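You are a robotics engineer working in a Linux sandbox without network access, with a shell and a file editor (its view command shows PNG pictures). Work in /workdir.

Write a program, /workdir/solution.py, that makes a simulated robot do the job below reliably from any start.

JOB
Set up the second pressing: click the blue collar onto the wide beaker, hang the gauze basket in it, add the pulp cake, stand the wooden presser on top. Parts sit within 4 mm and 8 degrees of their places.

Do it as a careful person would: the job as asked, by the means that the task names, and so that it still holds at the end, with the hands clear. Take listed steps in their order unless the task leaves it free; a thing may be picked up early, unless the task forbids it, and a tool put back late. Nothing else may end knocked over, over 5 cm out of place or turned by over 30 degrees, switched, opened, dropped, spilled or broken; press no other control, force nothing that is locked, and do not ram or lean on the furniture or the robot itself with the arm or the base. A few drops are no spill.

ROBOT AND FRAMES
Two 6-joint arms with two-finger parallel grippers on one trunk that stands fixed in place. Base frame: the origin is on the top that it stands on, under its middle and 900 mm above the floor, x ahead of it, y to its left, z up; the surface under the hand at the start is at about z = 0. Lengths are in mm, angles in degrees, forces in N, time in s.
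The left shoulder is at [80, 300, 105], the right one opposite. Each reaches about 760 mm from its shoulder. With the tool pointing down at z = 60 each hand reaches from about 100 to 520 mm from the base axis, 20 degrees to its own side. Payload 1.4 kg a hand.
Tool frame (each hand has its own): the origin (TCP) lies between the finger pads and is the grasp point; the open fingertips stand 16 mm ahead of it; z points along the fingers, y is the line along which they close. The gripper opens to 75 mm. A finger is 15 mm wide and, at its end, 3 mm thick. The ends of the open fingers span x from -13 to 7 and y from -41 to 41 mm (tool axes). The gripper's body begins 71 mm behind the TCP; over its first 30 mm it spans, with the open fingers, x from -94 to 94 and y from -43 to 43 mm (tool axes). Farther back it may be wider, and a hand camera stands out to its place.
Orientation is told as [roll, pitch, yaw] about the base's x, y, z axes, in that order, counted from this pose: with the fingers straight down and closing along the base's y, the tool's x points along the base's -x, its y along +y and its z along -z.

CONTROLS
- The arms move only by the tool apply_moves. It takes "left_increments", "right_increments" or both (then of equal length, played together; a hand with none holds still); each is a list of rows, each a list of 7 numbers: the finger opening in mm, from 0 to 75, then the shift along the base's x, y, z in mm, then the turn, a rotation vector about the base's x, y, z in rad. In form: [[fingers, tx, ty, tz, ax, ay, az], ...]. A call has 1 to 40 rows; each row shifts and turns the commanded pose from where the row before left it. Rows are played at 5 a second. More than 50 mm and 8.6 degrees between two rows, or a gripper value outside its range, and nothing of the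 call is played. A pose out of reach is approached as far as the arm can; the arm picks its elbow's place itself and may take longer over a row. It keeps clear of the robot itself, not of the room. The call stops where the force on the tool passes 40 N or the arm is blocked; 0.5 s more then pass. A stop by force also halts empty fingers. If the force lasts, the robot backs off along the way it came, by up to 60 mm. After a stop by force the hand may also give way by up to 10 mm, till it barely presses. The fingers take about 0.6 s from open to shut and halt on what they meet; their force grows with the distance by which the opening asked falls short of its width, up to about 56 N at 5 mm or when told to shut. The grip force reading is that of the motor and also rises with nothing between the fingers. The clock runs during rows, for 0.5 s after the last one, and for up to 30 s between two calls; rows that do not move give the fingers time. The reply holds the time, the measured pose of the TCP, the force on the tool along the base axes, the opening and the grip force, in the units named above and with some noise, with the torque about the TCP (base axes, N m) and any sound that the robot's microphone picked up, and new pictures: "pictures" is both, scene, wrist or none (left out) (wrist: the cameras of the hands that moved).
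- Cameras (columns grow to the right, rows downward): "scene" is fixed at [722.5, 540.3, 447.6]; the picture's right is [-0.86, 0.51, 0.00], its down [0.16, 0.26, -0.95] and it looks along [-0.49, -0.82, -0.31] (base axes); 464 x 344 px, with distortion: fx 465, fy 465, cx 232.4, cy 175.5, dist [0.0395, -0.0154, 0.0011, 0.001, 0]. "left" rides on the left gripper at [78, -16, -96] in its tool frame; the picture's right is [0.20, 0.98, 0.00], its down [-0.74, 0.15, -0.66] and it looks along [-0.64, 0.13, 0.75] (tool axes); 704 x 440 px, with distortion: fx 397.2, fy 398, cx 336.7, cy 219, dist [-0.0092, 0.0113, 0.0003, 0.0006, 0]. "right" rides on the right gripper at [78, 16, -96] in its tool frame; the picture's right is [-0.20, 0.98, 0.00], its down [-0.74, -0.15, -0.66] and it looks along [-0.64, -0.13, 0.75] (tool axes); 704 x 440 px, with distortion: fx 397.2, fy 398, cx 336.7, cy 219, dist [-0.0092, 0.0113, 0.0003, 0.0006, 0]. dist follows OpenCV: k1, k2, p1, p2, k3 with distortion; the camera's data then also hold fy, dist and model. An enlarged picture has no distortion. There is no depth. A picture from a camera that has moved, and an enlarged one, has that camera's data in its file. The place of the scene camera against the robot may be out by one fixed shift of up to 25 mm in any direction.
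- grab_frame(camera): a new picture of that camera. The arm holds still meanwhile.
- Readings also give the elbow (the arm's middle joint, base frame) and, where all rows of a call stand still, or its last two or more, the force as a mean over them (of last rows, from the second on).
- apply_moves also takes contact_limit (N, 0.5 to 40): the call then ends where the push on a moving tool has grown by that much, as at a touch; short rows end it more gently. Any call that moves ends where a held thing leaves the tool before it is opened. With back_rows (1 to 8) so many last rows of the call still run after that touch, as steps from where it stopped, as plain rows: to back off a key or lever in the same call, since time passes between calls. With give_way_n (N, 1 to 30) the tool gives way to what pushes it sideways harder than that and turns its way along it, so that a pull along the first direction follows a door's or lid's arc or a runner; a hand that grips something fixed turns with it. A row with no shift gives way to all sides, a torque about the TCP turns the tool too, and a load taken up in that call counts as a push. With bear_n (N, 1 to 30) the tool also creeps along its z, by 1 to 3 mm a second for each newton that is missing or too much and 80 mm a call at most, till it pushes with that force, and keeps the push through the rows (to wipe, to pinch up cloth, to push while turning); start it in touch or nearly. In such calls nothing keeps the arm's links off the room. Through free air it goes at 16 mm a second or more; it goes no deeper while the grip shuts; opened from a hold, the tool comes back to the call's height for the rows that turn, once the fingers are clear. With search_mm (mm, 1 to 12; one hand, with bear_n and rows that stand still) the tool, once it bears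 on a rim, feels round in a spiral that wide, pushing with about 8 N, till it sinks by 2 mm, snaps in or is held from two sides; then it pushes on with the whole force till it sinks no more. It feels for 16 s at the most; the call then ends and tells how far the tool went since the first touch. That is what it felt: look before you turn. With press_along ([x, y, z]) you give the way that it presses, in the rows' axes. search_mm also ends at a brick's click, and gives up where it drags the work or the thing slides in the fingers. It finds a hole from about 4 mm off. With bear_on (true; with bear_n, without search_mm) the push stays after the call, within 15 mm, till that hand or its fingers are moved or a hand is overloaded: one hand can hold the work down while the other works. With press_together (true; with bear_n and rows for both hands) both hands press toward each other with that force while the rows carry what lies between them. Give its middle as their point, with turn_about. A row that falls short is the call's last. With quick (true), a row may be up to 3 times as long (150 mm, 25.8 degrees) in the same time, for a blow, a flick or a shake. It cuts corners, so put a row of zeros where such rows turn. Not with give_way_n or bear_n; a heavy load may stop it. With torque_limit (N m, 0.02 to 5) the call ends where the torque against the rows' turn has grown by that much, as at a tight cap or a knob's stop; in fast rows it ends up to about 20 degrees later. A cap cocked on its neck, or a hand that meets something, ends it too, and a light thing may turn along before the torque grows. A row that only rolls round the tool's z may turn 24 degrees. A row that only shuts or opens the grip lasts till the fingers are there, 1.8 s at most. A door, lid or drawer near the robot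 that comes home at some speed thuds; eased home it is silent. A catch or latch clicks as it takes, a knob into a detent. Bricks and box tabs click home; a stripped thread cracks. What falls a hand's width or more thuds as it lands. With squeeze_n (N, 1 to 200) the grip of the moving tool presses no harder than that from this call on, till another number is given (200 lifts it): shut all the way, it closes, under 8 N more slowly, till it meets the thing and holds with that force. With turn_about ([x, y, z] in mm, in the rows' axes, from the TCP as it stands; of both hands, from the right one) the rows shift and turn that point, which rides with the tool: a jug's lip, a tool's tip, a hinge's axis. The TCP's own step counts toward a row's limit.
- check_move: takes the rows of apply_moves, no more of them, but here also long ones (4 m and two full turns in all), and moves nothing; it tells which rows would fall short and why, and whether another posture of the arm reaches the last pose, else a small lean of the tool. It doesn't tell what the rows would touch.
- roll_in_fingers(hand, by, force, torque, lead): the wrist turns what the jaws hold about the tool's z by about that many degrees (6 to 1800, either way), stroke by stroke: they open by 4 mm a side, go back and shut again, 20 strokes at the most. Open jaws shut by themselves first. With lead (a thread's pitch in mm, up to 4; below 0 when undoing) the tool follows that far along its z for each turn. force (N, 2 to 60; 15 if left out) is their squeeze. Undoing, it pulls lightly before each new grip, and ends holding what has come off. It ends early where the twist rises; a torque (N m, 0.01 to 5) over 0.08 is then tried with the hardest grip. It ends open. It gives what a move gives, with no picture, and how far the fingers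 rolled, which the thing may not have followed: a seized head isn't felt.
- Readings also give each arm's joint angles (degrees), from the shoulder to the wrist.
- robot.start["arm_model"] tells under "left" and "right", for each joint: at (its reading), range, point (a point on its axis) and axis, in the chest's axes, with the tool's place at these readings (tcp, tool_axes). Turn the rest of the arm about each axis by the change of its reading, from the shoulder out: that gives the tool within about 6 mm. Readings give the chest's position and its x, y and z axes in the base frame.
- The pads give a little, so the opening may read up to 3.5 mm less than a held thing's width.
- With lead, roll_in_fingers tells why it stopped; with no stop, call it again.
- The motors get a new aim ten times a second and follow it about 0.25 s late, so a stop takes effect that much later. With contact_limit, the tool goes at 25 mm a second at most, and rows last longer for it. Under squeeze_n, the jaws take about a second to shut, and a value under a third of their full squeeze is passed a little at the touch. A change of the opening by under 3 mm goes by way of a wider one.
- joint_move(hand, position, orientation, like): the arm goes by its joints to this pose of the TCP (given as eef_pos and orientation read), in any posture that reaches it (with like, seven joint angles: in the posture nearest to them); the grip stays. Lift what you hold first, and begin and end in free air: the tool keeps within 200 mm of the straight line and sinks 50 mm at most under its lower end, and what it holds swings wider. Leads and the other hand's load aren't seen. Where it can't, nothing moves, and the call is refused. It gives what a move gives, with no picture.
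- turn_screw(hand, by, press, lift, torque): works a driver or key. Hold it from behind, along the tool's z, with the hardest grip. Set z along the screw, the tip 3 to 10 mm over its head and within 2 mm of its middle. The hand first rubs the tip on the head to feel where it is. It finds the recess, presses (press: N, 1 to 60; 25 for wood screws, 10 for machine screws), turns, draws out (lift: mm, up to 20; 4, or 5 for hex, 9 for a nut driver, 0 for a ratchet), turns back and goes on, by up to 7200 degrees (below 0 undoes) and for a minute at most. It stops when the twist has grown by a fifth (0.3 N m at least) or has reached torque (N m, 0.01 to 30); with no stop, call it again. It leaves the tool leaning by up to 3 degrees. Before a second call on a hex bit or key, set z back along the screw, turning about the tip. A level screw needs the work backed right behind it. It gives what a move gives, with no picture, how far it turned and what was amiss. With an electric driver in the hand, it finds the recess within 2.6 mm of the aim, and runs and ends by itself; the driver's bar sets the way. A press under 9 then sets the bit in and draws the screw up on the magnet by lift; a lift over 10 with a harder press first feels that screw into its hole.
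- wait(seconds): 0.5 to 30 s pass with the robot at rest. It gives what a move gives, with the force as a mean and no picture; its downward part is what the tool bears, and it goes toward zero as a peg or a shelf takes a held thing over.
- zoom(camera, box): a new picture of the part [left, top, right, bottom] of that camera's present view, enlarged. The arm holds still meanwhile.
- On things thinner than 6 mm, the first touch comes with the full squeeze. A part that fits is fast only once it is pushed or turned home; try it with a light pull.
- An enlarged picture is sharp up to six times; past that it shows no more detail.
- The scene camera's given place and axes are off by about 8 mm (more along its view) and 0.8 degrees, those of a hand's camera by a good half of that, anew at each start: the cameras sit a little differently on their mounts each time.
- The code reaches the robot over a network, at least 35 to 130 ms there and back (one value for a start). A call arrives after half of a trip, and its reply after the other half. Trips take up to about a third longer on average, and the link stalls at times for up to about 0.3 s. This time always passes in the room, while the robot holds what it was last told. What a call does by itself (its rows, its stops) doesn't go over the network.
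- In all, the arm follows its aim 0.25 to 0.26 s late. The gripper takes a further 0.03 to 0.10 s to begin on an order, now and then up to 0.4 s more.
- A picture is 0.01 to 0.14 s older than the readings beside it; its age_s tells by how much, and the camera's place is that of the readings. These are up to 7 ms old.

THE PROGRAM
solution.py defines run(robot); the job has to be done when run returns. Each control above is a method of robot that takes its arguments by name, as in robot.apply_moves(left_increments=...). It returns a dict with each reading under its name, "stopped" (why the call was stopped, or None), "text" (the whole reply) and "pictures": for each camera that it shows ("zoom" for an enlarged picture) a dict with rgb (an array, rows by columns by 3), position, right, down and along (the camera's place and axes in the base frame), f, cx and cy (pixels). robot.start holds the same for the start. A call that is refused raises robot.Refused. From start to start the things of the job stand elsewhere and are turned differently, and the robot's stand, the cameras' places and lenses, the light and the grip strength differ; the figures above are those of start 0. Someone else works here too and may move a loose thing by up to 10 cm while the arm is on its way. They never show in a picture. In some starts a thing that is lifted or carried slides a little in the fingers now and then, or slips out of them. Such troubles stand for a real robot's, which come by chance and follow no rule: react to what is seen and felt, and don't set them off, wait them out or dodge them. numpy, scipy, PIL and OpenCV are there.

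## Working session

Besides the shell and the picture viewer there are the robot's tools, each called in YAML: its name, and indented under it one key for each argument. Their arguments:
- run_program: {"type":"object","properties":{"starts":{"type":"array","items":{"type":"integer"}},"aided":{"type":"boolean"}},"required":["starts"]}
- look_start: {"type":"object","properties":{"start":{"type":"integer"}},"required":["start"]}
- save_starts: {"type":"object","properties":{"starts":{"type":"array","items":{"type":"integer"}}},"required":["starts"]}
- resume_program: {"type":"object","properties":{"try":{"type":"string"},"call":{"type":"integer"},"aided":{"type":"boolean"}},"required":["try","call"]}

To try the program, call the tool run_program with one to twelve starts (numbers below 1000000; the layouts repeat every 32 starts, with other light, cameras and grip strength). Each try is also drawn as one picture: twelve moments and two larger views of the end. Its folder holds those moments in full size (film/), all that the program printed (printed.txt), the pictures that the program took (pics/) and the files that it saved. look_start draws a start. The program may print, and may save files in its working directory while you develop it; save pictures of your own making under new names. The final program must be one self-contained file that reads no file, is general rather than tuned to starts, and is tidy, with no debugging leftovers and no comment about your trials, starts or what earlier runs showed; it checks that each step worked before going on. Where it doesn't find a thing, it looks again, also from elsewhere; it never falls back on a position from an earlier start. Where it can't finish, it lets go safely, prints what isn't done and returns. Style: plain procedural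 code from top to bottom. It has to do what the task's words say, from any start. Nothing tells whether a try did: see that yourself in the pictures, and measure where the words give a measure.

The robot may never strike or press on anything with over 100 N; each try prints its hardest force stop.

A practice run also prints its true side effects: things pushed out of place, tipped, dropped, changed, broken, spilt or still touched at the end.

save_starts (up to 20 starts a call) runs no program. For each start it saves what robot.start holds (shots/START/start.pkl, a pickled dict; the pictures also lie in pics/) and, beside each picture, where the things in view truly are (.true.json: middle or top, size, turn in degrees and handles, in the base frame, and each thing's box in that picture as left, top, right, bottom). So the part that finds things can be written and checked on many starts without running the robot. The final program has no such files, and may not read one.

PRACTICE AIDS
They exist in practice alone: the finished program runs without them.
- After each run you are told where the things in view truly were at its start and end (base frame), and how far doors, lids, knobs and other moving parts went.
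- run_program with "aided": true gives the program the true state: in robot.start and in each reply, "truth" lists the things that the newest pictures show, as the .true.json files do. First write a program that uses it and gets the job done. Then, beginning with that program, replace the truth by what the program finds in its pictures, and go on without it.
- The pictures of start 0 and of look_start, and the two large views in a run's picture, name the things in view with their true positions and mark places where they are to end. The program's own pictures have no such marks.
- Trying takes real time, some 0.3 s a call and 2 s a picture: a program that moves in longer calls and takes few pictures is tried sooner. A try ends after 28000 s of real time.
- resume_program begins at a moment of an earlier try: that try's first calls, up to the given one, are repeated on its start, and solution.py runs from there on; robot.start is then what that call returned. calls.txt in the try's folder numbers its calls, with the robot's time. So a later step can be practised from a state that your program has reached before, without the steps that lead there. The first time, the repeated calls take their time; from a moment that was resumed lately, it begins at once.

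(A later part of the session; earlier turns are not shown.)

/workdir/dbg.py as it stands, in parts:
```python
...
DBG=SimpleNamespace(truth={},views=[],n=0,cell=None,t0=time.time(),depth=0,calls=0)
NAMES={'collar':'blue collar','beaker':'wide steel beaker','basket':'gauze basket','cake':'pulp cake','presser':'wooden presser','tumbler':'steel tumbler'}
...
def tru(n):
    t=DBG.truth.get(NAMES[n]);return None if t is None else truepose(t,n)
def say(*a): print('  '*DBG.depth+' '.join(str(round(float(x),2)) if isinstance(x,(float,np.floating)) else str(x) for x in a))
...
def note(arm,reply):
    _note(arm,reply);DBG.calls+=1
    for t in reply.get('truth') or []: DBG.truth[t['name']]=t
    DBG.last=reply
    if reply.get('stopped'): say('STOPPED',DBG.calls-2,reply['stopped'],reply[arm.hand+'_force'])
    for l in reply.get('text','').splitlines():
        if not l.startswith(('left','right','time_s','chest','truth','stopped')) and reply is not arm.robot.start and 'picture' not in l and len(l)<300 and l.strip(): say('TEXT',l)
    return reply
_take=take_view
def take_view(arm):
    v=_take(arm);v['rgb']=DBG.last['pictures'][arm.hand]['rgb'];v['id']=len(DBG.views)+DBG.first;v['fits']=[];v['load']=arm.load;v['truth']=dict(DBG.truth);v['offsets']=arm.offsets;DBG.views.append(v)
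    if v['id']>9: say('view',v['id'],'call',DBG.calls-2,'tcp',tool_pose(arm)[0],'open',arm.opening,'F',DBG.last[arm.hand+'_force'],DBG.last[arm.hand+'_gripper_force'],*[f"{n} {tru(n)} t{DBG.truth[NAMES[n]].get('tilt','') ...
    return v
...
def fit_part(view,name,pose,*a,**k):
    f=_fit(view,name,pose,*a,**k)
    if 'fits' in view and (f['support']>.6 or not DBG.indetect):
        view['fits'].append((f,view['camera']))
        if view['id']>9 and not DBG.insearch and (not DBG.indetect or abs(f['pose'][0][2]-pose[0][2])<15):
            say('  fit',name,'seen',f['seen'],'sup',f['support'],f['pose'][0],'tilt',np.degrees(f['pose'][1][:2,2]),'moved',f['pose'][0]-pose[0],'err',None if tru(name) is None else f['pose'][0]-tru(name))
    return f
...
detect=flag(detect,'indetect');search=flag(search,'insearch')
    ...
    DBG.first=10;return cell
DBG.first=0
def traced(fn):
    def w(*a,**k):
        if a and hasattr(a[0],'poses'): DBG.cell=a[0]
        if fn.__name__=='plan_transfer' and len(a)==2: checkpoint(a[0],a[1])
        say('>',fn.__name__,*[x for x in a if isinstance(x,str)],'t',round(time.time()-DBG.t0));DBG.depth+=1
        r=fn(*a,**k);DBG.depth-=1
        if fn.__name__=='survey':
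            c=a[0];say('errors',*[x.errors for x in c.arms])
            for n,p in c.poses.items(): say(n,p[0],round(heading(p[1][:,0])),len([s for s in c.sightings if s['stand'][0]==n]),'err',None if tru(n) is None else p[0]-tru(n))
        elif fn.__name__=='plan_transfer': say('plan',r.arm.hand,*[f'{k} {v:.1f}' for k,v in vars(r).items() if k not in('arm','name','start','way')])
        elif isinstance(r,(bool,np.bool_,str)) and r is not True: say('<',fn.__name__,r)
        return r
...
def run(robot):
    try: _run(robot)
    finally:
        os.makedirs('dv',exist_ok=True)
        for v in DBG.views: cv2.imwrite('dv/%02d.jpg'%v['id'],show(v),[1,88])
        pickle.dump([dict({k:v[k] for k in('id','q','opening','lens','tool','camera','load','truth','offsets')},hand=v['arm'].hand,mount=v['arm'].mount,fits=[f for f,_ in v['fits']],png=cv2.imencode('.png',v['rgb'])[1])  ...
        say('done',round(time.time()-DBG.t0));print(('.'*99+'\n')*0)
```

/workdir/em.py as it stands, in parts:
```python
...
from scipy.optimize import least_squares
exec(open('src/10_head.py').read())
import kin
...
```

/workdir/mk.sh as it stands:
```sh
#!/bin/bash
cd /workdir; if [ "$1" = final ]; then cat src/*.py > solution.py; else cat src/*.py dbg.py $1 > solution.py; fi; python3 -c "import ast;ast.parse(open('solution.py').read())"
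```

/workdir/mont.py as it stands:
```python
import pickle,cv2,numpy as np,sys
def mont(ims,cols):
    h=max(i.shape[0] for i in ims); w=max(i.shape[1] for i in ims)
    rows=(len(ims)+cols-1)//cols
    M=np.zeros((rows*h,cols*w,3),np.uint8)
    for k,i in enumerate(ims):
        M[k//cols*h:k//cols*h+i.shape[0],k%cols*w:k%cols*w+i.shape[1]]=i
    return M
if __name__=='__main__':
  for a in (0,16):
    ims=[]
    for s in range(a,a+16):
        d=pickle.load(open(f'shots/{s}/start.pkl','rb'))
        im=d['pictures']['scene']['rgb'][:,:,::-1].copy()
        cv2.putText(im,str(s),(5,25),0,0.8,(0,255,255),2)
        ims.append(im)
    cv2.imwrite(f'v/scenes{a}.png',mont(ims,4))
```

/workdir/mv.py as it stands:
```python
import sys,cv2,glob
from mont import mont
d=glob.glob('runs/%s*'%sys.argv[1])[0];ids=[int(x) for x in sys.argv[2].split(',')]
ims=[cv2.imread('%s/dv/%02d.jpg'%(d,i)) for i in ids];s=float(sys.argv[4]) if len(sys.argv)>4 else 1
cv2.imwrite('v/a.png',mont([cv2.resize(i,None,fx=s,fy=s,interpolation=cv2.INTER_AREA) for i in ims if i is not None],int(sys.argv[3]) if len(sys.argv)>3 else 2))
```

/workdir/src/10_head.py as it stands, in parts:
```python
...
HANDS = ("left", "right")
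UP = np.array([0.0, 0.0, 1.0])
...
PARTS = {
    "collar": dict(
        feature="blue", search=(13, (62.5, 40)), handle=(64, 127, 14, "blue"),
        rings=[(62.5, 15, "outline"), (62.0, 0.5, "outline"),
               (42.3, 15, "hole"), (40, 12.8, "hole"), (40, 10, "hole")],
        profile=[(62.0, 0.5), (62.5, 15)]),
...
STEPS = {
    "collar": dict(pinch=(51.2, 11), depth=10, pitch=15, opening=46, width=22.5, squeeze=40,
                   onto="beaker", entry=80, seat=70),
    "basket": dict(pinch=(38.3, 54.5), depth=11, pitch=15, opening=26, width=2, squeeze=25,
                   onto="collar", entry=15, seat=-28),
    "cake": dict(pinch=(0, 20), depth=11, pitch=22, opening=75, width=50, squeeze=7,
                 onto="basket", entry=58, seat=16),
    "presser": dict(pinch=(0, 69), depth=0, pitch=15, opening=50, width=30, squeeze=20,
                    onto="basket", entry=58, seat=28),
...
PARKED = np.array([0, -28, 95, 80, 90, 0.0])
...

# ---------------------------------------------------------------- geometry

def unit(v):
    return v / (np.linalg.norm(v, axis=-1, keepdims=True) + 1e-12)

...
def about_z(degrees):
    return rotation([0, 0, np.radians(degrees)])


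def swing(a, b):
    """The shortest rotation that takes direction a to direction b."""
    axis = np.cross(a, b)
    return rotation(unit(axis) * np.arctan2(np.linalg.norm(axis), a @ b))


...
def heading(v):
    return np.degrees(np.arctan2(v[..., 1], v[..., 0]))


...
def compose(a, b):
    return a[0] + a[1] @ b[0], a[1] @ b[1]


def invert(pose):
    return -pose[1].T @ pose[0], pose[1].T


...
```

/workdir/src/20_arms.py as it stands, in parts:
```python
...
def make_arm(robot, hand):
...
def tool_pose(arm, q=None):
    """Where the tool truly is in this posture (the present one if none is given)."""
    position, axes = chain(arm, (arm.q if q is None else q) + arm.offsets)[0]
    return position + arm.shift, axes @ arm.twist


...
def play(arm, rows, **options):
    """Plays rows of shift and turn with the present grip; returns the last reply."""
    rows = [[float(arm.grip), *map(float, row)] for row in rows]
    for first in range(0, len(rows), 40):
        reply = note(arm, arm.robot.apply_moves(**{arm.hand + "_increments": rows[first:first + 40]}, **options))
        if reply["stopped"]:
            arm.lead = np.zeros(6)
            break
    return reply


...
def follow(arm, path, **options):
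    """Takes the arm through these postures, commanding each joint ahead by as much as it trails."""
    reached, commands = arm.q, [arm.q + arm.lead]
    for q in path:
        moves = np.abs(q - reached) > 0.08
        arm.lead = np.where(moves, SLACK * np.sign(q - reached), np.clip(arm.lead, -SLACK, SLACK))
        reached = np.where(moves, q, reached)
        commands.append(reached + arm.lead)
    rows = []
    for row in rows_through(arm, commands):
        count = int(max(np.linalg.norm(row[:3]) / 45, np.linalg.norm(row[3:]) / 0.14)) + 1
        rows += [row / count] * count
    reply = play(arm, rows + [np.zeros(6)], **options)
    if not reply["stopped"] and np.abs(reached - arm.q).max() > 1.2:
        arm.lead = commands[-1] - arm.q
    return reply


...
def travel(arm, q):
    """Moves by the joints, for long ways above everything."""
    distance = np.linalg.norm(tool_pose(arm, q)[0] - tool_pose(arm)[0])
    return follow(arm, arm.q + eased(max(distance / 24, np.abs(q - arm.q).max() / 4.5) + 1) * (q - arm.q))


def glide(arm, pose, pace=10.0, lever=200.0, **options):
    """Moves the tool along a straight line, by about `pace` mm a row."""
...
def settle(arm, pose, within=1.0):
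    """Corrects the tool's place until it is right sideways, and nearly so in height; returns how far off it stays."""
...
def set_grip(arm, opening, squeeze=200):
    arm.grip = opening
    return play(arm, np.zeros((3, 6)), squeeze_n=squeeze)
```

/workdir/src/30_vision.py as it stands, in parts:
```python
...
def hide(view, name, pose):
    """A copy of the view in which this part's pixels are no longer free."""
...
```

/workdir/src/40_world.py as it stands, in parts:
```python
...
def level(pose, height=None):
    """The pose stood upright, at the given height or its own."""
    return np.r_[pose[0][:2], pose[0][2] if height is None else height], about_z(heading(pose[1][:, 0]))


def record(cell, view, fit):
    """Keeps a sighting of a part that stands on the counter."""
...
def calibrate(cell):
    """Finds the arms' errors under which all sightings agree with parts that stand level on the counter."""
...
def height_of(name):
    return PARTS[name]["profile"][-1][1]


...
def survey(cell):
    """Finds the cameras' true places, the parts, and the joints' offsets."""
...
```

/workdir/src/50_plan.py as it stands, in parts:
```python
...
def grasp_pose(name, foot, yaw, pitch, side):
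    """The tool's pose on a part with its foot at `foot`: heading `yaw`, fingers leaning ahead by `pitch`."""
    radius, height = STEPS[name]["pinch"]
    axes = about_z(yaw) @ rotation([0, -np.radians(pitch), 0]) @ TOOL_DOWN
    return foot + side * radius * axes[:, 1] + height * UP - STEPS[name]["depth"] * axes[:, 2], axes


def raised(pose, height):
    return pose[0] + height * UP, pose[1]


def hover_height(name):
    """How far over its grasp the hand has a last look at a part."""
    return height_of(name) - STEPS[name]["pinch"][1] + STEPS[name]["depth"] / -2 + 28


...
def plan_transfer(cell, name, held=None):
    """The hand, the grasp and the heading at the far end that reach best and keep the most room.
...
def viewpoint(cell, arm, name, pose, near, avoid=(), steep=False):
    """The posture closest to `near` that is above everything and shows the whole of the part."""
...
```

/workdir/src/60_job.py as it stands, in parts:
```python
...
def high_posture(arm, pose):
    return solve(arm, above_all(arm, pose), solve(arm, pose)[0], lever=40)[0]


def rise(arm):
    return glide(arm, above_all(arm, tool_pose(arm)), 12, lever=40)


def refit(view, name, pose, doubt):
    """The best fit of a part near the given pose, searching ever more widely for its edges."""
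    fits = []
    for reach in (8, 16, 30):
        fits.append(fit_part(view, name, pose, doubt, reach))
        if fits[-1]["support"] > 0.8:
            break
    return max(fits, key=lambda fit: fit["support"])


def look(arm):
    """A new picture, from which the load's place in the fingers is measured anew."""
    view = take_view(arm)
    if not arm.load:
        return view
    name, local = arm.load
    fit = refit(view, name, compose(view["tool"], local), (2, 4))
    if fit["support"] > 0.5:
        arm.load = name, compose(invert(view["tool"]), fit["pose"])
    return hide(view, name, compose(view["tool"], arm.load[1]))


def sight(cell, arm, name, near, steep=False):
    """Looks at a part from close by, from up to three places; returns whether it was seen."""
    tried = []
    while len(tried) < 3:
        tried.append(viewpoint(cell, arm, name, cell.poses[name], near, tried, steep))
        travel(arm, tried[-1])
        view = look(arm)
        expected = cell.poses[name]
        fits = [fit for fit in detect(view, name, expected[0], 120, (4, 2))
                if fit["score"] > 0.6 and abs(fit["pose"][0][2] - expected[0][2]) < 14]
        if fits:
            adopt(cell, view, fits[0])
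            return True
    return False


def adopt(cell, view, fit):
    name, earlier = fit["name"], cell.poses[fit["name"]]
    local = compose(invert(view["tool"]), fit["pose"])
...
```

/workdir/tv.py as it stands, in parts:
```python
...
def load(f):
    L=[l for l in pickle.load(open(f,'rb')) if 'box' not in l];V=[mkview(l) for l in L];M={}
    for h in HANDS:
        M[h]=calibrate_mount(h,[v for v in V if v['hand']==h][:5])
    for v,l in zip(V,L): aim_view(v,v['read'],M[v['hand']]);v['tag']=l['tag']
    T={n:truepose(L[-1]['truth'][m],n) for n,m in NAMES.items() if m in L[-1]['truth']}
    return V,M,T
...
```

View /workdir/runs/021_start41/film.png

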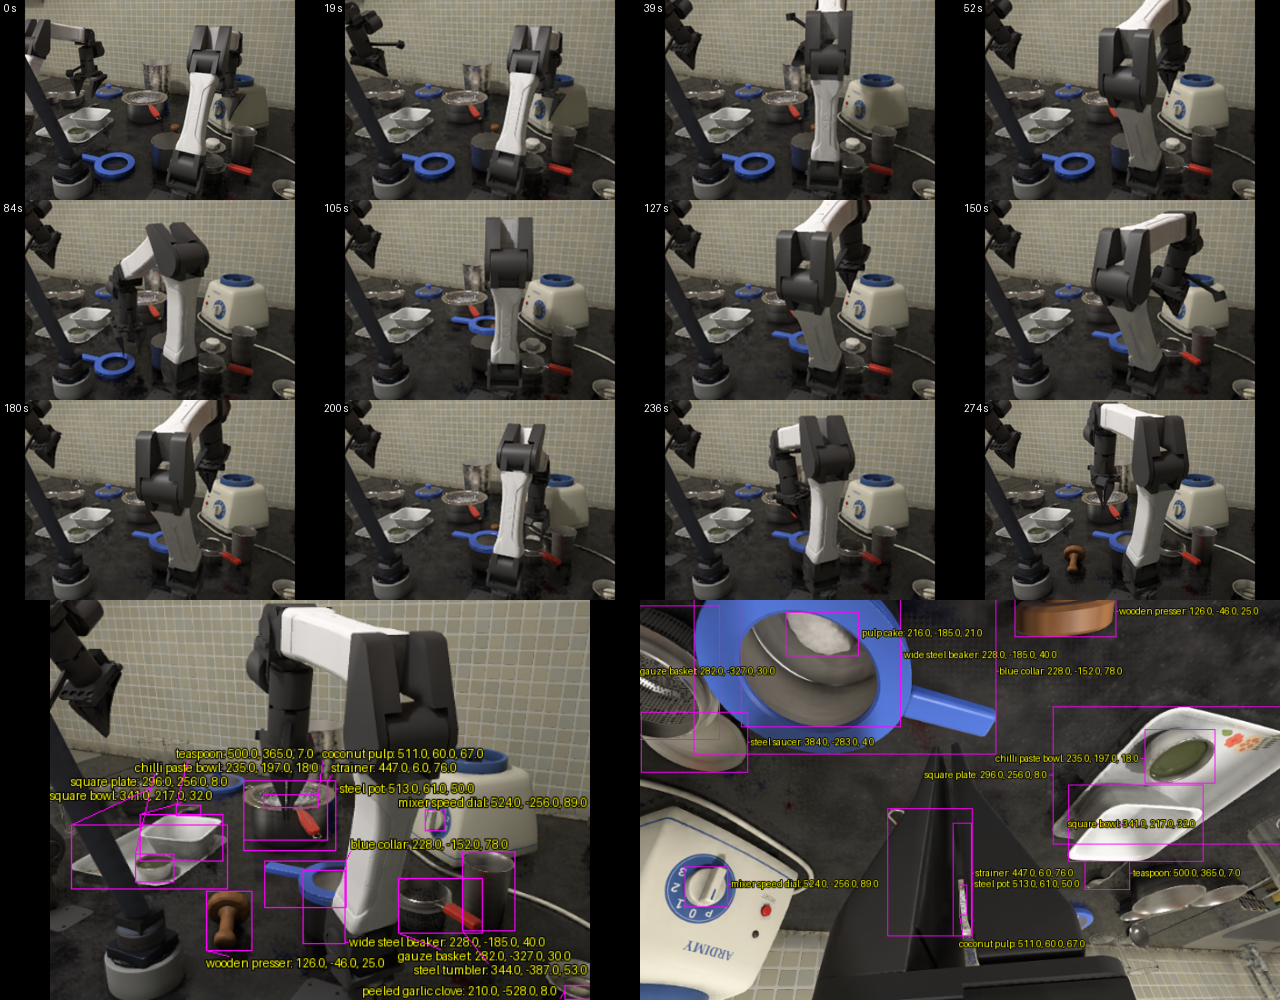

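```bash
cd /workdir && sed -n 76,140p runs/021_start41/printed.txt | sed 's/beaker \[ 228. -185.    0.\] t0//; s/collar \[ 228.6 -184.5   70. \] t0//' | grep -v "sup 0\.[0-3]" | cut -c1-190; sed -n 62,68p runs/021_start41/calls.txt | cut -c1-400; python3 mv.py 021 21,32,33,34,35,41,42,43 2 .8
```

```text
  view 25 call 76 tcp [ 258.  -208.1  107.2] open 0.0 F [1.8, -0.3, 2.7] 43.7   basket [ 301.3 -297.2    0. ] t0
  view 26 call 78 tcp [ 257.9 -208.6  106.6] open 14.1 F [2.3, -0.7, 2.5] 0.1  
  > sight basket t 257
    view 27 call 82 tcp [ 259.  -242.3  159. ] open 0.1 F [-3.3, 0.6, -3.4] 44.2  
      fit basket seen 0.85 sup 0.68 [ 227.1 -193.3   33.2] tilt [ 0.7 -0.2] moved [-0.2 -2.5  3.1] err [-74.2 103.9  33.2]
> plan_transfer cake t 263
plan right cost 4.2 side 1.0 pitch 8.0 pick_yaw 15.0 put_yaw 30.0
> pick t 264
  > sight cake t 264
    view 28 call 85 tcp [ 369.8 -272.1  143.2] open 75.1 F [-4.1, -0.8, -1.5] 0.0  
      fit cake seen 1.0 sup 0.83 [ 383.  -284.6   -2.1] tilt [-0.2  0.1] moved [ 1.9 -1.3 -2.1] err [ 0.  -1.6 -4.1]
  view 29 call 88 tcp [ 378.  -284.7   58.4] open 75.1 F [0.0, 0.0, 1.7] 0.0  
    fit cake seen 1.0 sup 0.62 [ 383.  -283.3   -0.1] tilt [-0.  0.] moved [-0.   1.3 -0.1] err [ 0.  -0.3 -2.1]
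    fit cake seen 1.0 sup 0.62 [ 383.  -283.3   -0.1] tilt [-0.  0.] moved [-0.   1.3 -0.1] err [ 0.  -0.3 -2.1]
    fit cake seen 1.0 sup 0.59 [ 383.  -283.4   -0. ] tilt [-0.  0.] moved [ 0.   1.3 -0. ] err [ 0.  -0.4 -2. ]
  view 30 call 94 tcp [ 382.  -283.3   31.6] open 50.4 F [-0.2, -0.9, -0.5] 6.7   cake [ 384. -282.    2.] t0
    fit cake seen 0.8 sup 0.56 [ 383.6 -283.1    0.2] tilt [-0.2  0. ] moved [0.6 0.2 0.3] err [-0.4 -1.1 -1.8]
    fit cake seen 0.8 sup 0.56 [ 383.6 -283.1    0.2] tilt [-0.2  0. ] moved [0.6 0.2 0.3] err [-0.4 -1.1 -1.8]
    fit cake seen 0.8 sup 0.56 [ 383.6 -283.1    0.2] tilt [-0.2  0. ] moved [0.6 0.2 0.3] err [-0.4 -1.1 -1.8]
> put t 290
  > sight basket t 290
    view 31 call 98 tcp [ 172.6 -174.5  207.8] open 50.3 F [2.3, -0.5, 1.5] 5.2   cake [ 174. -163.  159.] t22
      fit cake seen 0.86 sup 0.45 [ 170.  -167.5  178.9] tilt [ -4.2 -22.4] moved [-6.4 -5.9 -0.6] err [-4.  -4.5 19.9]
      fit basket seen 0.83 sup 0.62 [ 221.3 -188.7   37. ] tilt [-0.3  0.8] moved [-1.1 -1.1  1.8] err [-80.  108.5  37. ]
  view 32 call 101 tcp [ 220.  -189.9  145.1] open 50.3 F [1.9, 0.5, 0.9] 6.0   cake [ 220. -188.  102.] t6
    fit cake seen 0.77 sup 0.48 [ 218.6 -190.2  114.2] tilt [-1.   0.6] moved [-3.  -0.9  0.5] err [-1.4 -2.2 12.2]
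    fit cake seen 0.8 sup 0.5 [ 218.8 -190.3  113.4] tilt [-0.3  1. ] moved [-2.8 -1.  -0.3] err [-1.2 -2.3 11.4]
    fit cake seen 0.78 sup 0.52 [ 218.7 -190.3  113.3] tilt [-0.3  1.1] moved [-2.9 -1.  -0.4] err [-1.3 -2.3 11.3]
    fit basket seen 0.64 sup 0.4 [ 222.6 -187.4   38.2] tilt [-0.5 -0.4] moved [ 1.3  1.4 -3.8] err [-78.8 109.8  38.2]
    fit basket seen 0.64 sup 0.41 [ 222.5 -187.4   38.2] tilt [-0.5 -0.5] moved [ 1.3  1.4 -3.8] err [-78.8 109.9  38.2]
    fit basket seen 0.64 sup 0.41 [ 222.5 -187.3   38.1] tilt [-0.4 -0.5] moved [ 1.2  1.5 -3.9] err [-78.8 109.9  38.1]
  view 33 call 107 tcp [ 222.7 -187.4  138.4] open 50.3 F [2.2, 0.2, 1.0] 5.9   cake [ 223. -186.   97.] t5
    fit cake seen 0.77 sup 0.54 [ 221.6 -187.1  106.7] tilt [-0.5  0. ] moved [ 0.1 -0.1  0.1] err [-1.4 -1.1  9.7]
    fit cake seen 0.77 sup 0.54 [ 221.6 -187.1  106.7] tilt [-0.5 -0. ] moved [ 0.1 -0.1  0.1] err [-1.4 -1.1  9.7]
    fit cake seen 0.79 sup 0.62 [ 221.5 -187.   105.9] tilt [-0.1  0.1] moved [-0.  -0.  -0.7] err [-1.5 -1.   8.9]
  view 34 call 109 tcp [ 222.5 -189.    87. ] open 50.3 F [-1.0, 0.6, 1.0] 5.7   cake [ 223. -187.   45.] t5
  view 35 call 111 tcp [ 222.4 -189.    86.4] open 55.1 F [-1.4, -0.4, 0.9] 0.2   cake [ 216. -185.    8.] t0
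  > sight cake t 328
    view 36 call 115 tcp [ 252.3 -192.7  143.7] open 0.0 F [-3.3, 0.3, -1.8] 43.8   cake [ 216. -185.    8.] t0
    view 37 call 117 tcp [ 221.6 -176.5  150.5] open 0.0 F [2.1, 1.4, 1.8] 43.6   cake [ 216. -185.    8.] t0
    view 38 call 119 tcp [ 222.6 -150.4  142.5] open 0.0 F [2.1, 2.0, 2.3] 44.3   cake [ 216. -185.    8.] t0
  < sight False
> plan_transfer presser t 349
plan right cost 3.7 side 1.0 pitch 8.0 pick_yaw 30.0 put_yaw 30.0
> pick t 349
  > sight presser t 349
    view 39 call 122 tcp [ 300.5 -197.3  162.6] open 49.6 F [-3.3, -1.7, -1.6] 0.1   cake [ 216. -185.    8.] t0
      fit presser seen 1.0 sup 0.78 [ 342.3 -156.4    1.5] tilt [0.3 0.2] moved [-1.2 -0.4  1.5] err [-2.7 -1.4  1.5]
  view 40 call 125 tcp [ 342.8 -158.   102.6] open 49.6 F [3.4, 2.2, 1.5] 0.1   cake [ 216. -185.    8.] t0
    fit presser seen 0.81 sup 0.85 [ 344.7 -155.4    1.5] tilt [-0.1 -0.1] moved [2.4 1.  1.5] err [-0.3 -0.4  1.5]
  view 41 call 129 tcp [ 344.3 -154.9   68.3] open 30.8 F [-0.7, 1.0, 4.4] 16.3   cake [ 216. -185.    8.] t0 presser [ 345. -155.    0.] t0
    fit presser seen 0.73 sup 0.68 [ 344.6 -154.8    0.1] tilt [-0.4 -0.2] moved [-0.   0.6 -1.3] err [-0.4  0.2  0.1]
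    fit presser seen 0.73 sup 0.68 [ 344.6 -154.8    0.1] tilt [-0.4 -0.2] moved [-0.   0.6 -1.3] err [-0.4  0.2  0.1]
    fit presser seen 0.73 sup 0.69 [ 344.6 -154.7    0. ] tilt [-0.4 -0.2] moved [-0.   0.7 -1.3] err [-0.4  0.3  0. ]
> put t 374
  > sight basket t 374
    view 42 call 133 tcp [ 199.8 -111.5  203. ] open 30.5 F [2.5, 0.6, 2.1] 16.8   cake [ 216. -185.    8.] t0 presser [194. -98. 110.] t20
62 134.0 s apply_moves
63 136.1 s apply_moves
64 137.6 s apply_moves
65 138.4 s apply_moves
66 140.1 s apply_moves
67 141.5 s apply_moves
68 142.4 s apply_moves
```

View /workdir/v/a.png

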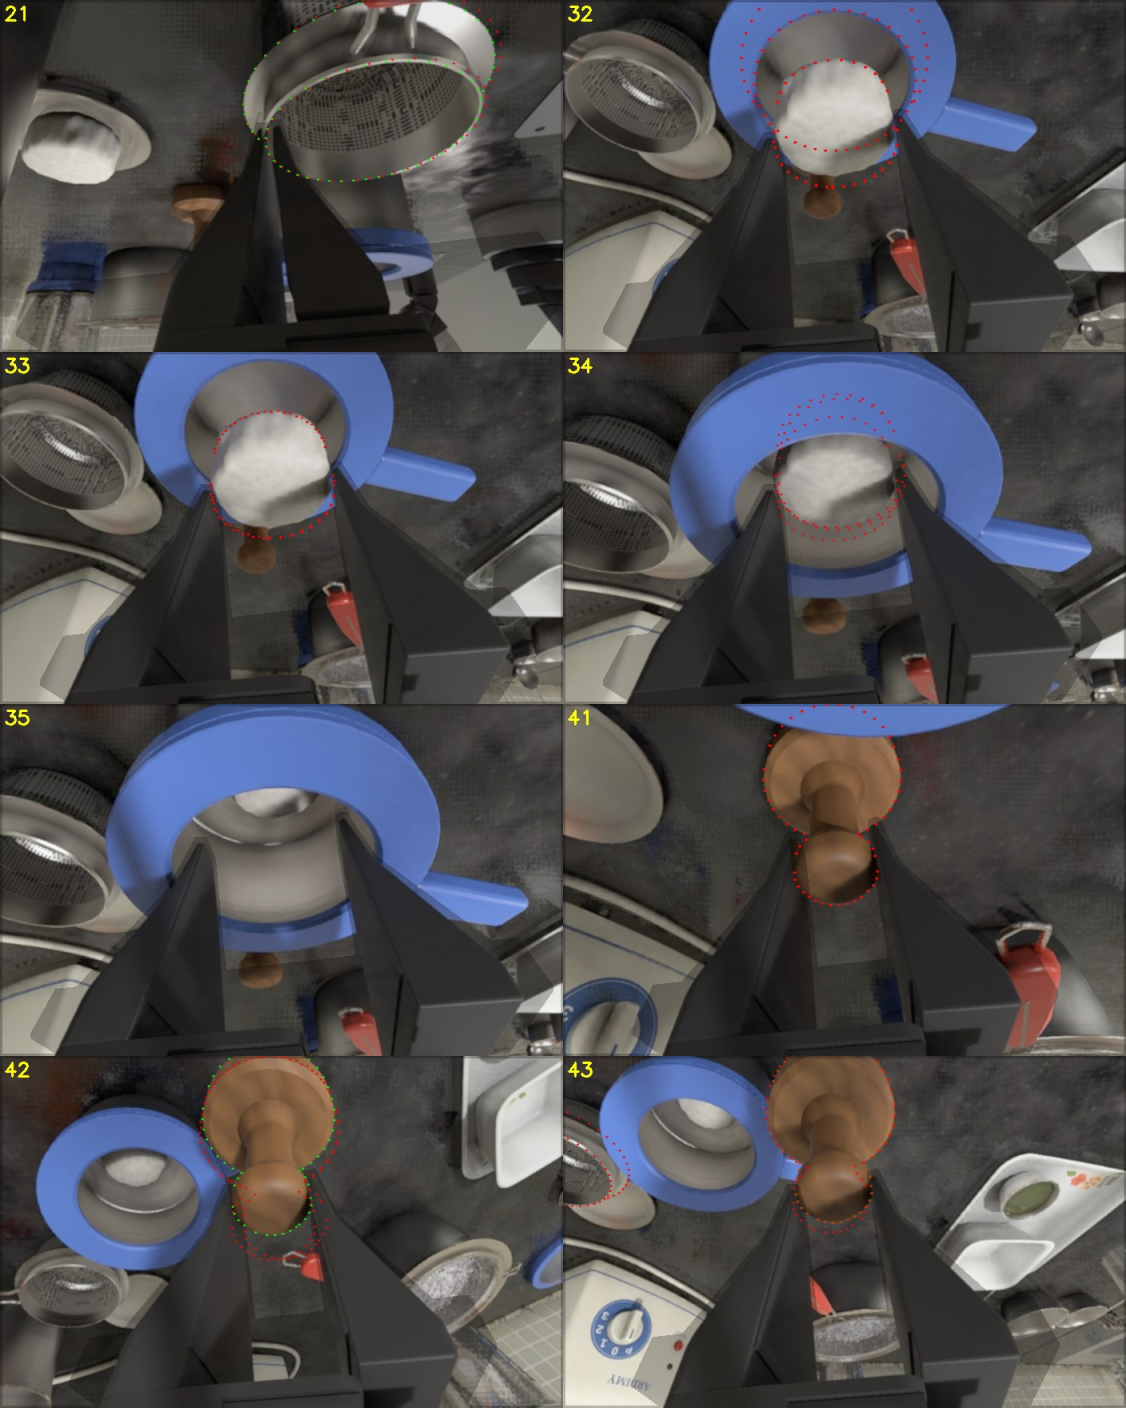

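```bash
cd /workdir && python3 - <<'EOF'
def sub(f,a,b):
    s=open(f).read();assert s.count(a)==1,(f,a,s.count(a));open(f,'w').write(s.replace(a,b))
sub('src/10_head.py','''pinch=(0, 69), depth=0, pitch=15, opening=50, width=30, squeeze=20''','''pinch=(0, 69), depth=-18, pitch=8, opening=50, width=30, squeeze=40''')
sub('src/10_head.py','''pinch=(0, 20), depth=11, pitch=22, opening=75, width=50, squeeze=7,
                 onto="basket", entry=58, seat=16)''','''pinch=(0, 15), depth=11, pitch=22, opening=75, width=50, squeeze=12,
                 onto="basket", entry=58, seat=19)''')
sub('src/10_head.py','''

# ---------------------------------------------------------------- geometry
''','''

class Setback(Exception):
    """A step didn't go as planned."""


# ---------------------------------------------------------------- geometry
''')
sub('src/20_arms.py','''    """Plays rows of shift and turn with the present grip; returns the last reply."""''','''    """Plays rows of shift and turn with the present grip; returns the last reply. A stop is a setback."""''')
sub('src/20_arms.py','''            arm.lead = np.zeros(6)
            break
''','''            arm.lead = np.zeros(6)
            raise Setback(reply["stopped"])
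''')
sub('src/20_arms.py','''    if not reply["stopped"] and np.abs(reached - arm.q).max() > 1.2:''','''    if np.abs(reached - arm.q).max() > 1.2:''')
sub('src/50_plan.py','''    return height_of(name) - STEPS[name]["pinch"][1] + STEPS[name]["depth"] / -2 + 28''','''    return height_of(name) - STEPS[name]["pinch"][1] - STEPS[name]["depth"] + 32''')
s=open('src/60_job.py').read()
a=s.index('def refit');
s=s[:a]+'''def refit(view, name, pose, doubt):
    """The best fit of a part near the given pose, searching ever more widely for its edges."""
    fits = []
    for reach in (8, 16, 30):
        fits.append(fit_part(view, name, pose, doubt, reach))
        if fits[-1]["support"] > 0.75:
            break
    return max(fits, key=lambda fit: fit["support"])


def look(arm):
    """A new picture, from which the load's place in the fingers is measured anew."""
    view = take_view(arm)
    if not arm.load:
        return view
    name, local = arm.load
    fit = refit(view, name, compose(view["tool"], local), (4, 4))
    if fit["support"] > 0.5:
        arm.load = name, compose(invert(view["tool"]), fit["pose"])
    return hide(view, name, compose(view["tool"], arm.load[1]))


def sight(cell, arm, name, near, steep=False):
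    """Looks at a part from close by, from up to three places; returns whether it was seen."""
    tried = []
    while len(tried) < 3:
        tried.append(viewpoint(cell, arm, name, cell.poses[name], near, tried, steep))
        travel(arm, tried[-1])
        view = look(arm)
        expected = cell.poses[name]
        fits = [fit for fit in detect(view, name, expected[0], 120, (4, 2))
                if fit["score"] > 0.6 and abs(fit["pose"][0][2] - expected[0][2]) < 14]
        if fits:
            adopt(cell, view, fits[0])
            return True
    return False


def adopt(cell, view, fit):
    name, earlier = fit["name"], cell.poses[fit["name"]]
    local = compose(invert(view["tool"]), fit["pose"])
    if earlier[0][2] < 20:
        cell.moves[name] += np.linalg.norm((fit["pose"][0] - earlier[0])[:2]) > 12
        record(cell, view, fit)
        calibrate(cell)
    pose = level(compose(tool_pose(view["arm"], view["q"]), local))
    cell.poses[name] = np.r_[pose[0][:2], earlier[0][2]], pose[1] if fit.get("handle") else earlier[1]
    return pose[0]


def pick(cell, plan):
    arm, name, step = plan.arm, plan.name, STEPS[plan.name]

    def grasp(foot):
        return grasp_pose(name, foot, plan.pick_yaw, plan.pitch, plan.side)

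    arm.grip = step["opening"]
    if not sight(cell, arm, name, high_posture(arm, grasp(cell.poses[name][0]))):
        raise Setback("not seen")
    travel(arm, high_posture(arm, grasp(cell.poses[name][0])))
    glide(arm, raised(grasp(cell.poses[name][0]), hover_height(name)), 14)
    view = take_view(arm)
    fit = refit(view, name, cell.poses[name], (1.5, 1))
    if fit["support"] < 0.5:
        raise Setback("not under the hand")
    foot = adopt(cell, view, fit)
    glide(arm, raised(grasp(foot), hover_height(name) - 10), 5)
    glide(arm, grasp(foot), 6)
    settle(arm, grasp(foot))
    set_grip(arm, 0, step["squeeze"])
    arm.load = name, compose(invert(tool_pose(arm)), (foot, cell.poses.pop(name)[1]))
    cell.moves[name] += 1
    look(arm)
    glide(arm, raised(tool_pose(arm), 15), 5)
    rise(arm)


def put(cell, plan):
    arm, name, step = plan.arm, plan.name, STEPS[plan.name]
    onto = step["onto"]

    def holding(foot, height):
        """The tool's pose with its load level over the target, at the planned heading."""
        upright = swing(arm.load[1][1][:, 2], UP)
        axes = about_z(plan.put_yaw + 90 - heading(upright[:, 1])) @ upright
        return foot + height * UP - axes @ arm.load[1][0], axes

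    foot = cell.poses[onto][0]
    travel(arm, high_posture(arm, holding(foot, step["entry"])))
    glide(arm, holding(foot, step["entry"] + 20))
    view = look(arm)
    fit = refit(view, onto, cell.poses[onto], (1.5, 1))
    if fit["support"] > 0.6:
        foot = fit["pose"][0]
    glide(arm, holding(foot, step["entry"] + 5), 4)
    settle(arm, holding(foot, step["entry"] + 5))
    view = look(arm)
    fit = refit(view, onto, cell.poses[onto], (1.5, 1))
    glide(arm, holding(foot, step["seat"] - 2), 3)
    look(arm)
    cell.poses[name] = np.r_[foot[:2], cell.poses[onto][0][2] + step["seat"]], level(compose(tool_pose(arm), arm.load[1]))[1]
    if name == "cake":
        cell.poses[name][0][2] = cell.poses[onto][0][2] + 3
    set_grip(arm, arm.opening + (5 if name == "cake" else 14))
    arm.load = None
    take_view(arm)
    glide(arm, raised(tool_pose(arm), 35), 7)
    rise(arm)
    arm.grip = 0
    sight(cell, arm, name, arm.q, name == "cake")


def run(robot):
    cell = SimpleNamespace(arms=[make_arm(robot, hand) for hand in HANDS], poses={}, sightings=[],
                           moves=dict.fromkeys(PARTS, 0))
    survey(cell)
    for name in STEPS:
        plan = plan_transfer(cell, name)
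        try:
            pick(cell, plan)
            put(cell, plan)
        except Setback as why:
            print(why)
            plan.arm.load = None
            rise(plan.arm)
            take_view(plan.arm)
            return
        travel(plan.arm, PARKED)
'''
open('src/60_job.py','w').write(s)
s=open('dbg.py').read()
s=s.replace('''    DBG.last=reply
''','''    DBG.last=reply
    if arm.load and NAMES[arm.load[0]] in [t['name'] for t in reply.get('truth') or []]:
        t=DBG.truth[NAMES[arm.load[0]]];T=tool_pose(arm)
        say('      H',DBG.calls-2,'t',reply.get('time_s'),'z',round(T[0][2]),'inhand',T[1].T@(np.array(t['centre'])-T[0]),'tilt',t.get('tilt'),'open',arm.opening)
''')
s=s.replace('''for n in NAMES if tru(n) is not None and (tru(n)[2]>4 or n=='beaker' or arm.load and arm.load[0]==n)])''','''for n in NAMES if tru(n) is not None and n==DBG.part])''')
s=s.replace('''        if fn.__name__=='plan_transfer' and''','''        if fn.__name__=='plan_transfer': DBG.part=a[1]
        if fn.__name__=='plan_transfer' and''').replace('DBG.first=0\n','DBG.first=0;DBG.part=None\n')
s=s.replace("print(('.'*99+'\\n')*0)","print((' '*2500))")
open('dbg.py','w').write(s)
EOF
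./mk.sh
```

```text
(no output)
```

run_program:
  starts: [44,47,54,35]
  aided: true

```text
start 44: the program ran to its end; ended at 281 s after 148 calls; force stops 0; side effects: press presser is still touched; picture: runs/022_start44/film.png
truly, at the start (base frame, mm): wide steel beaker middle [175.0, -61.0, 40.0], turned 94.0 degrees; gauze basket middle [190.0, -246.0, 30.0], turned -91.0 degrees; pulp cake middle [367.0, -183.0, 15.0], turned -96.0 degrees; wooden presser middle [345.0, -55.0, 39.0], turned -90.0 degrees; blue collar middle [168.0, 128.0, 8.0], turned 171.0 degrees; steel tumbler middle [344.0, -287.0, 53.0], turned -90.0 degrees; square bowl middle [341.0, 317.0, 32.0], turned -78.0 degrees; mixer cord middle [497.0, -323.0, 18.0]; square plate middle [296.0, 356.0, 8.0], turned -85.0 degrees; steel saucer middle [367.0, -183.0, 4.0], turned -96.0 degrees; strainer middle [447.0, 106.0, 76.0], turned -139.0 degrees; coconut pulp middle [511.0, 160.0, 67.0]; chilli paste bowl middle [235.0, 297.0, 18.0], turned -90.0 degrees; steel pot middle [513.0, 161.0, 50.0], turned -90.0 degrees; mixer speed dial middle [524.0, -156.0, 89.0], turned to -0.0 degrees (shut 0.0, open 105.0); teaspoon middle [500.0, 465.0, 7.0], turned -6.0 degrees
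truly, at the end (base frame, mm): wide steel beaker middle [192.0, -77.0, 40.0], turned 59.0 degrees; gauze basket middle [170.0, -108.0, 75.0], turned -125.0 degrees; pulp cake middle [186.0, -80.0, 62.0], turned -46.0 degrees; wooden presser middle [257.0, -299.0, 208.0], turned -132.0 degrees; blue collar middle [159.0, -78.0, 78.0], turned -178.0 degrees; steel tumbler middle [344.0, -287.0, 53.0], turned -90.0 degrees; chilli paste bowl middle [235.0, 297.0, 18.0], turned -90.0 degrees; square bowl middle [341.0, 317.0, 32.0], turned -78.0 degrees; square plate middle [296.0, 356.0, 8.0], turned -85.0 degrees; peeled garlic clove middle [230.0, -431.0, 8.0]; garlic bowl middle [220.0, -430.0, 12.0], turned -90.0 degrees; peeled garlic clove middle [210.0, -428.0, 8.0]; steel saucer middle [367.0, -183.0, 4.0], turned -96.0 degrees; strainer middle [447.0, 107.0, 76.0], turned -143.0 degrees; mixer cord middle [497.0, -323.0, 18.0]; mixer speed dial middle [524.0, -156.0, 89.0], turned to -0.0 degrees (shut 0.0, open 105.0)
truly, parts that move: mixer speed dial turns from 0 (shut) to 105 (open) degrees: -0 at the start, -0 to -0 on the way, -0 at the end; mixer coupler turns from 0 (shut) to 360 (open) degrees: -0 at the start, -0 to -0 on the way, -0 at the end; mixer reset button slides from 0 (shut) to 3 (open) mm: -0 at the start, -0 to -0 on the way, -0 at the end; kitchen scale tare button slides from 0 (shut) to 2 (open) mm: -0 at the start, -0 to -0 on the way, -0 at the end

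start 47: the program ran to its end; ended at 276 s after 152 calls; force stops 0; side effects: none; picture: runs/022_start47/film.png
truly, at the start (base frame, mm): wide steel beaker middle [228.0, 15.0, 40.0], turned -90.0 degrees; gauze basket middle [118.0, -148.0, 30.0], turned -39.0 degrees; pulp cake middle [372.0, -74.0, 15.0], turned -94.0 degrees; wooden presser middle [345.0, 45.0, 39.0], turned -90.0 degrees; blue collar middle [302.0, 183.0, 8.0], turned 180.0 degrees; strainer middle [446.0, 206.0, 76.0], turned -140.0 degrees; coconut pulp middle [512.0, 259.0, 67.0]; steel tumbler middle [344.0, -187.0, 53.0], turned -90.0 degrees; steel pot middle [513.0, 261.0, 50.0], turned -90.0 degrees; mixer cord middle [497.0, -223.0, 18.0]; square bowl middle [341.0, 417.0, 32.0], turned -78.0 degrees; kitchen scale tare button middle [545.0, -364.0, 19.0], slid to -0.0 (shut 0.0, open 2.0); garlic bowl middle [220.0, -330.0, 12.0], turned -90.0 degrees; chilli paste bowl middle [235.0, 397.0, 18.0], turned -90.0 degrees; square plate middle [296.0, 456.0, 8.0], turned -85.0 degrees; steel saucer middle [372.0, -74.0, 4.0], turned -94.0 degrees
truly, at the end (base frame, mm): wide steel beaker middle [228.0, 15.0, 40.0], turned -90.0 degrees; gauze basket middle [194.0, 7.0, 75.0], turned -164.0 degrees; wooden presser middle [226.0, 17.0, 114.0], turned -107.0 degrees; blue collar middle [199.0, 30.0, 78.0], turned 152.0 degrees; peeled garlic clove middle [230.0, -331.0, 8.0]; garlic bowl middle [220.0, -330.0, 12.0], turned -90.0 degrees; peeled garlic clove middle [210.0, -328.0, 8.0]; steel tumbler middle [344.0, -187.0, 53.0], turned -90.0 degrees; chilli paste bowl middle [235.0, 397.0, 18.0], turned -90.0 degrees; square bowl middle [341.0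, 417.0, 32.0], turned -78.0 degrees; strainer middle [451.0, 199.0, 76.0], turned -136.0 degrees; square plate middle [296.0, 456.0, 8.0], turned -85.0 degrees; coconut pulp middle [526.0, 266.0, 69.0]; steel pot middle [513.0, 261.0, 50.0], turned -90.0 degrees; mixer cord middle [497.0, -223.0, 18.0]; steel saucer middle [373.0, -74.0, 4.0], turned -94.0 degrees
truly, parts that move: kitchen scale tare button slides from 0 (shut) to 2 (open) mm: -0 at the start, -0 to -0 on the way, -0 at the end; mixer speed dial turns from 0 (shut) to 105 (open) degrees: -0 at the start, -0 to -0 on the way, -0 at the end; top right counter unit drawer slides from 0 (shut) to 475 (open) mm: 0 at the start, 0 to 0 on the way, 0 at the end; mixer reset button slides from 0 (shut) to 3 (open) mm: -0 at the start, -0 to -0 on the way, -0 at the end; socket switch turns from -8 (shut) to 8 (open) degrees: 8 at the start, 8 to 8 on the way, 8 at the end; second right counter unit drawer slides from 0 (shut) to 475 (open) mm: 0 at the start, 0 to 0 on the way, 0 at the end

start 54: the program ran to its end; ended at 286 s after 164 calls; force stops 0; side effects: none; picture: runs/022_start54/film.png
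truly, at the start (base frame, mm): wide steel beaker middle [180.0, 54.0, 40.0], turned -175.0 degrees; gauze basket middle [142.0, -109.0, 30.0], turned -177.0 degrees; pulp cake middle [324.0, 32.0, 15.0], turned -82.0 degrees; wooden presser middle [345.0, 145.0, 39.0], turned -90.0 degrees; blue collar middle [267.0, 318.0, 8.0], turned 4.0 degrees; strainer middle [447.0, 305.0, 76.0], turned -141.0 degrees; kitchen scale tare button middle [545.0, -264.0, 19.0], slid to -0.0 (shut 0.0, open 2.0); garlic bowl middle [220.0, -230.0, 12.0], turned -90.0 degrees; coconut pulp middle [512.0, 356.0, 67.0]; mixer cord middle [497.0, -123.0, 18.0]; steel tumbler middle [344.0, -87.0, 53.0], turned -90.0 degrees; steel pot middle [513.0, 361.0, 50.0], turned -90.0 degrees; kitchen scale middle [600.0, -350.0, 9.0], turned 180.0 degrees; chilli paste bowl middle [235.0, 497.0, 18.0], turned -90.0 degrees; square bowl middle [341.0, 517.0, 32.0], turned -78.0 degrees; steel saucer middle [324.0, 32.0, 4.0], turned -82.0 degrees
truly, at the end (base frame, mm): wide steel beaker middle [180.0, 54.0, 40.0], turned -175.0 degrees; gauze basket middle [145.0, 43.0, 76.0], turned -163.0 degrees; pulp cake middle [324.0, 32.0, 15.0], turned -82.0 degrees; wooden presser middle [345.0, 145.0, 39.0], turned -90.0 degrees; blue collar middle [206.0, 35.0, 79.0], turned -37.0 degrees; mixer plug middle [260.0, -473.0, 210.0], turned -180.0 degrees; socket switch middle [182.0, -480.0, 209.0], turned to 8.0 degrees (shut -8.0, open 8.0); mixer speed dial middle [524.0, 44.0, 89.0], turned to -0.0 degrees (shut 0.0, open 105.0); strainer middle [447.0, 305.0, 76.0], turned -141.0 degrees; peeled garlic clove middle [230.0, -231.0, 8.0]; garlic bowl middle [220.0, -230.0, 12.0], turned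 -90.0 degrees; peeled garlic clove middle [210.0, -228.0, 8.0]; coconut pulp middle [512.0, 356.0, 67.0]; mixer coupler middle [628.0, -2.0, 184.0], turned to -0.0 degrees (shut 0.0, open 360.0); steel saucer middle [324.0, 32.0, 4.0], turned -82.0 degrees; steel pot middle [513.0, 361.0, 50.0], turned -90.0 degrees
truly, parts that move: kitchen scale tare button slides from 0 (shut) to 2 (open) mm: -0 at the start, -0 to -0 on the way, -0 at the end; top right counter unit drawer slides from 0 (shut) to 475 (open) mm: 0 at the start, 0 to 0 on the way, 0 at the end; mixer speed dial turns from 0 (shut) to 105 (open) degrees: -0 at the start, -0 to -0 on the way, -0 at the end; mixer reset button slides from 0 (shut) to 3 (open) mm: -0 at the start, -0 to -0 on the way, -0 at the end; second right counter unit drawer slides from 0 (shut) to 475 (open) mm: 0 at the start, 0 to 0 on the way, 0 at the end; mixer coupler turns from 0 (shut) to 360 (open) degrees: -0 at the start, -0 to -0 on the way, -0 at the end; socket switch turns from -8 (shut) to 8 (open) degrees: 8 at the start, 8 to 8 on the way, 8 at the end

start 35: the program ran to its end; ended at 301 s after 159 calls; force stops 0; side effects: press cake is still touched; picture: runs/022_start35/film.png
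truly, at the start (base frame, mm): wide steel beaker middle [228.0, 65.0, 40.0], turned -90.0 degrees; gauze basket middle [189.0, -119.0, 30.0], turned -93.0 degrees; pulp cake middle [361.0, -11.0, 15.0], turned -85.0 degrees; wooden presser middle [345.0, 95.0, 39.0], turned -90.0 degrees; blue collar middle [237.0, 260.0, 8.0], turned 165.0 degrees; strainer middle [447.0, 257.0, 76.0], turned -139.0 degrees; coconut pulp middle [511.0, 311.0, 67.0]; steel pot middle [513.0, 311.0, 50.0], turned -90.0 degrees; kitchen scale tare button middle [545.0, -314.0, 19.0], slid to -0.0 (shut 0.0, open 2.0); steel tumbler middle [344.0, -137.0, 53.0], turned -90.0 degrees; mixer cord middle [497.0, -173.0, 18.0]; square bowl middle [341.0, 467.0, 32.0], turned -78.0 degrees; garlic bowl middle [220.0, -280.0, 12.0], turned -90.0 degrees; chilli paste bowl middle [235.0, 447.0, 18.0], turned -90.0 degrees; kitchen scale middle [600.0, -400.0, 9.0], turned 180.0 degrees; square plate middle [296.0, 506.0, 8.0], turned -85.0 degrees
truly, at the end (base frame, mm): wide steel beaker middle [228.0, 65.0, 40.0], turned -90.0 degrees; gauze basket middle [215.0, 31.0, 75.0], turned -111.0 degrees; pulp cake middle [247.0, -299.0, 255.0], turned -111.0 degrees; wooden presser middle [227.0, 64.0, 88.0], turned -85.0 degrees; blue collar middle [197.0, 74.0, 78.0], turned 164.0 degrees; mixer plug middle [260.0, -523.0, 210.0], turned -180.0 degrees; socket switch middle [182.0, -530.0, 209.0], turned to 8.0 degrees (shut -8.0, open 8.0); garlic bowl middle [220.0, -280.0, 12.0], turned -90.0 degrees; steel tumbler middle [344.0, -137.0, 53.0], turned -90.0 degrees; strainer middle [447.0, 257.0, 76.0], turned -139.0 degrees; chilli paste bowl middle [235.0, 447.0, 18.0], turned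 -90.0 degrees; square bowl middle [341.0, 467.0, 32.0], turned -78.0 degrees; coconut pulp middle [511.0, 311.0, 67.0]; square plate middle [296.0, 506.0, 8.0], turned -85.0 degrees; steel pot middle [513.0, 311.0, 50.0], turned -90.0 degrees; mixer cord middle [497.0, -173.0, 18.0]
truly, parts that move: kitchen scale tare button slides from 0 (shut) to 2 (open) mm: -0 at the start, -0 to -0 on the way, -0 at the end; mixer speed dial turns from 0 (shut) to 105 (open) degrees: -0 at the start, -0 to -0 on the way, -0 at the end; socket switch turns from -8 (shut) to 8 (open) degrees: 8 at the start, 8 to 8 on the way, 8 at the end; mixer reset button slides from 0 (shut) to 3 (open) mm: -0 at the start, -0 to -0 on the way, -0 at the end; mixer coupler turns from 0 (shut) to 360 (open) degrees: -0 at the start, -0 to -0 on the way, -0 at the end
```

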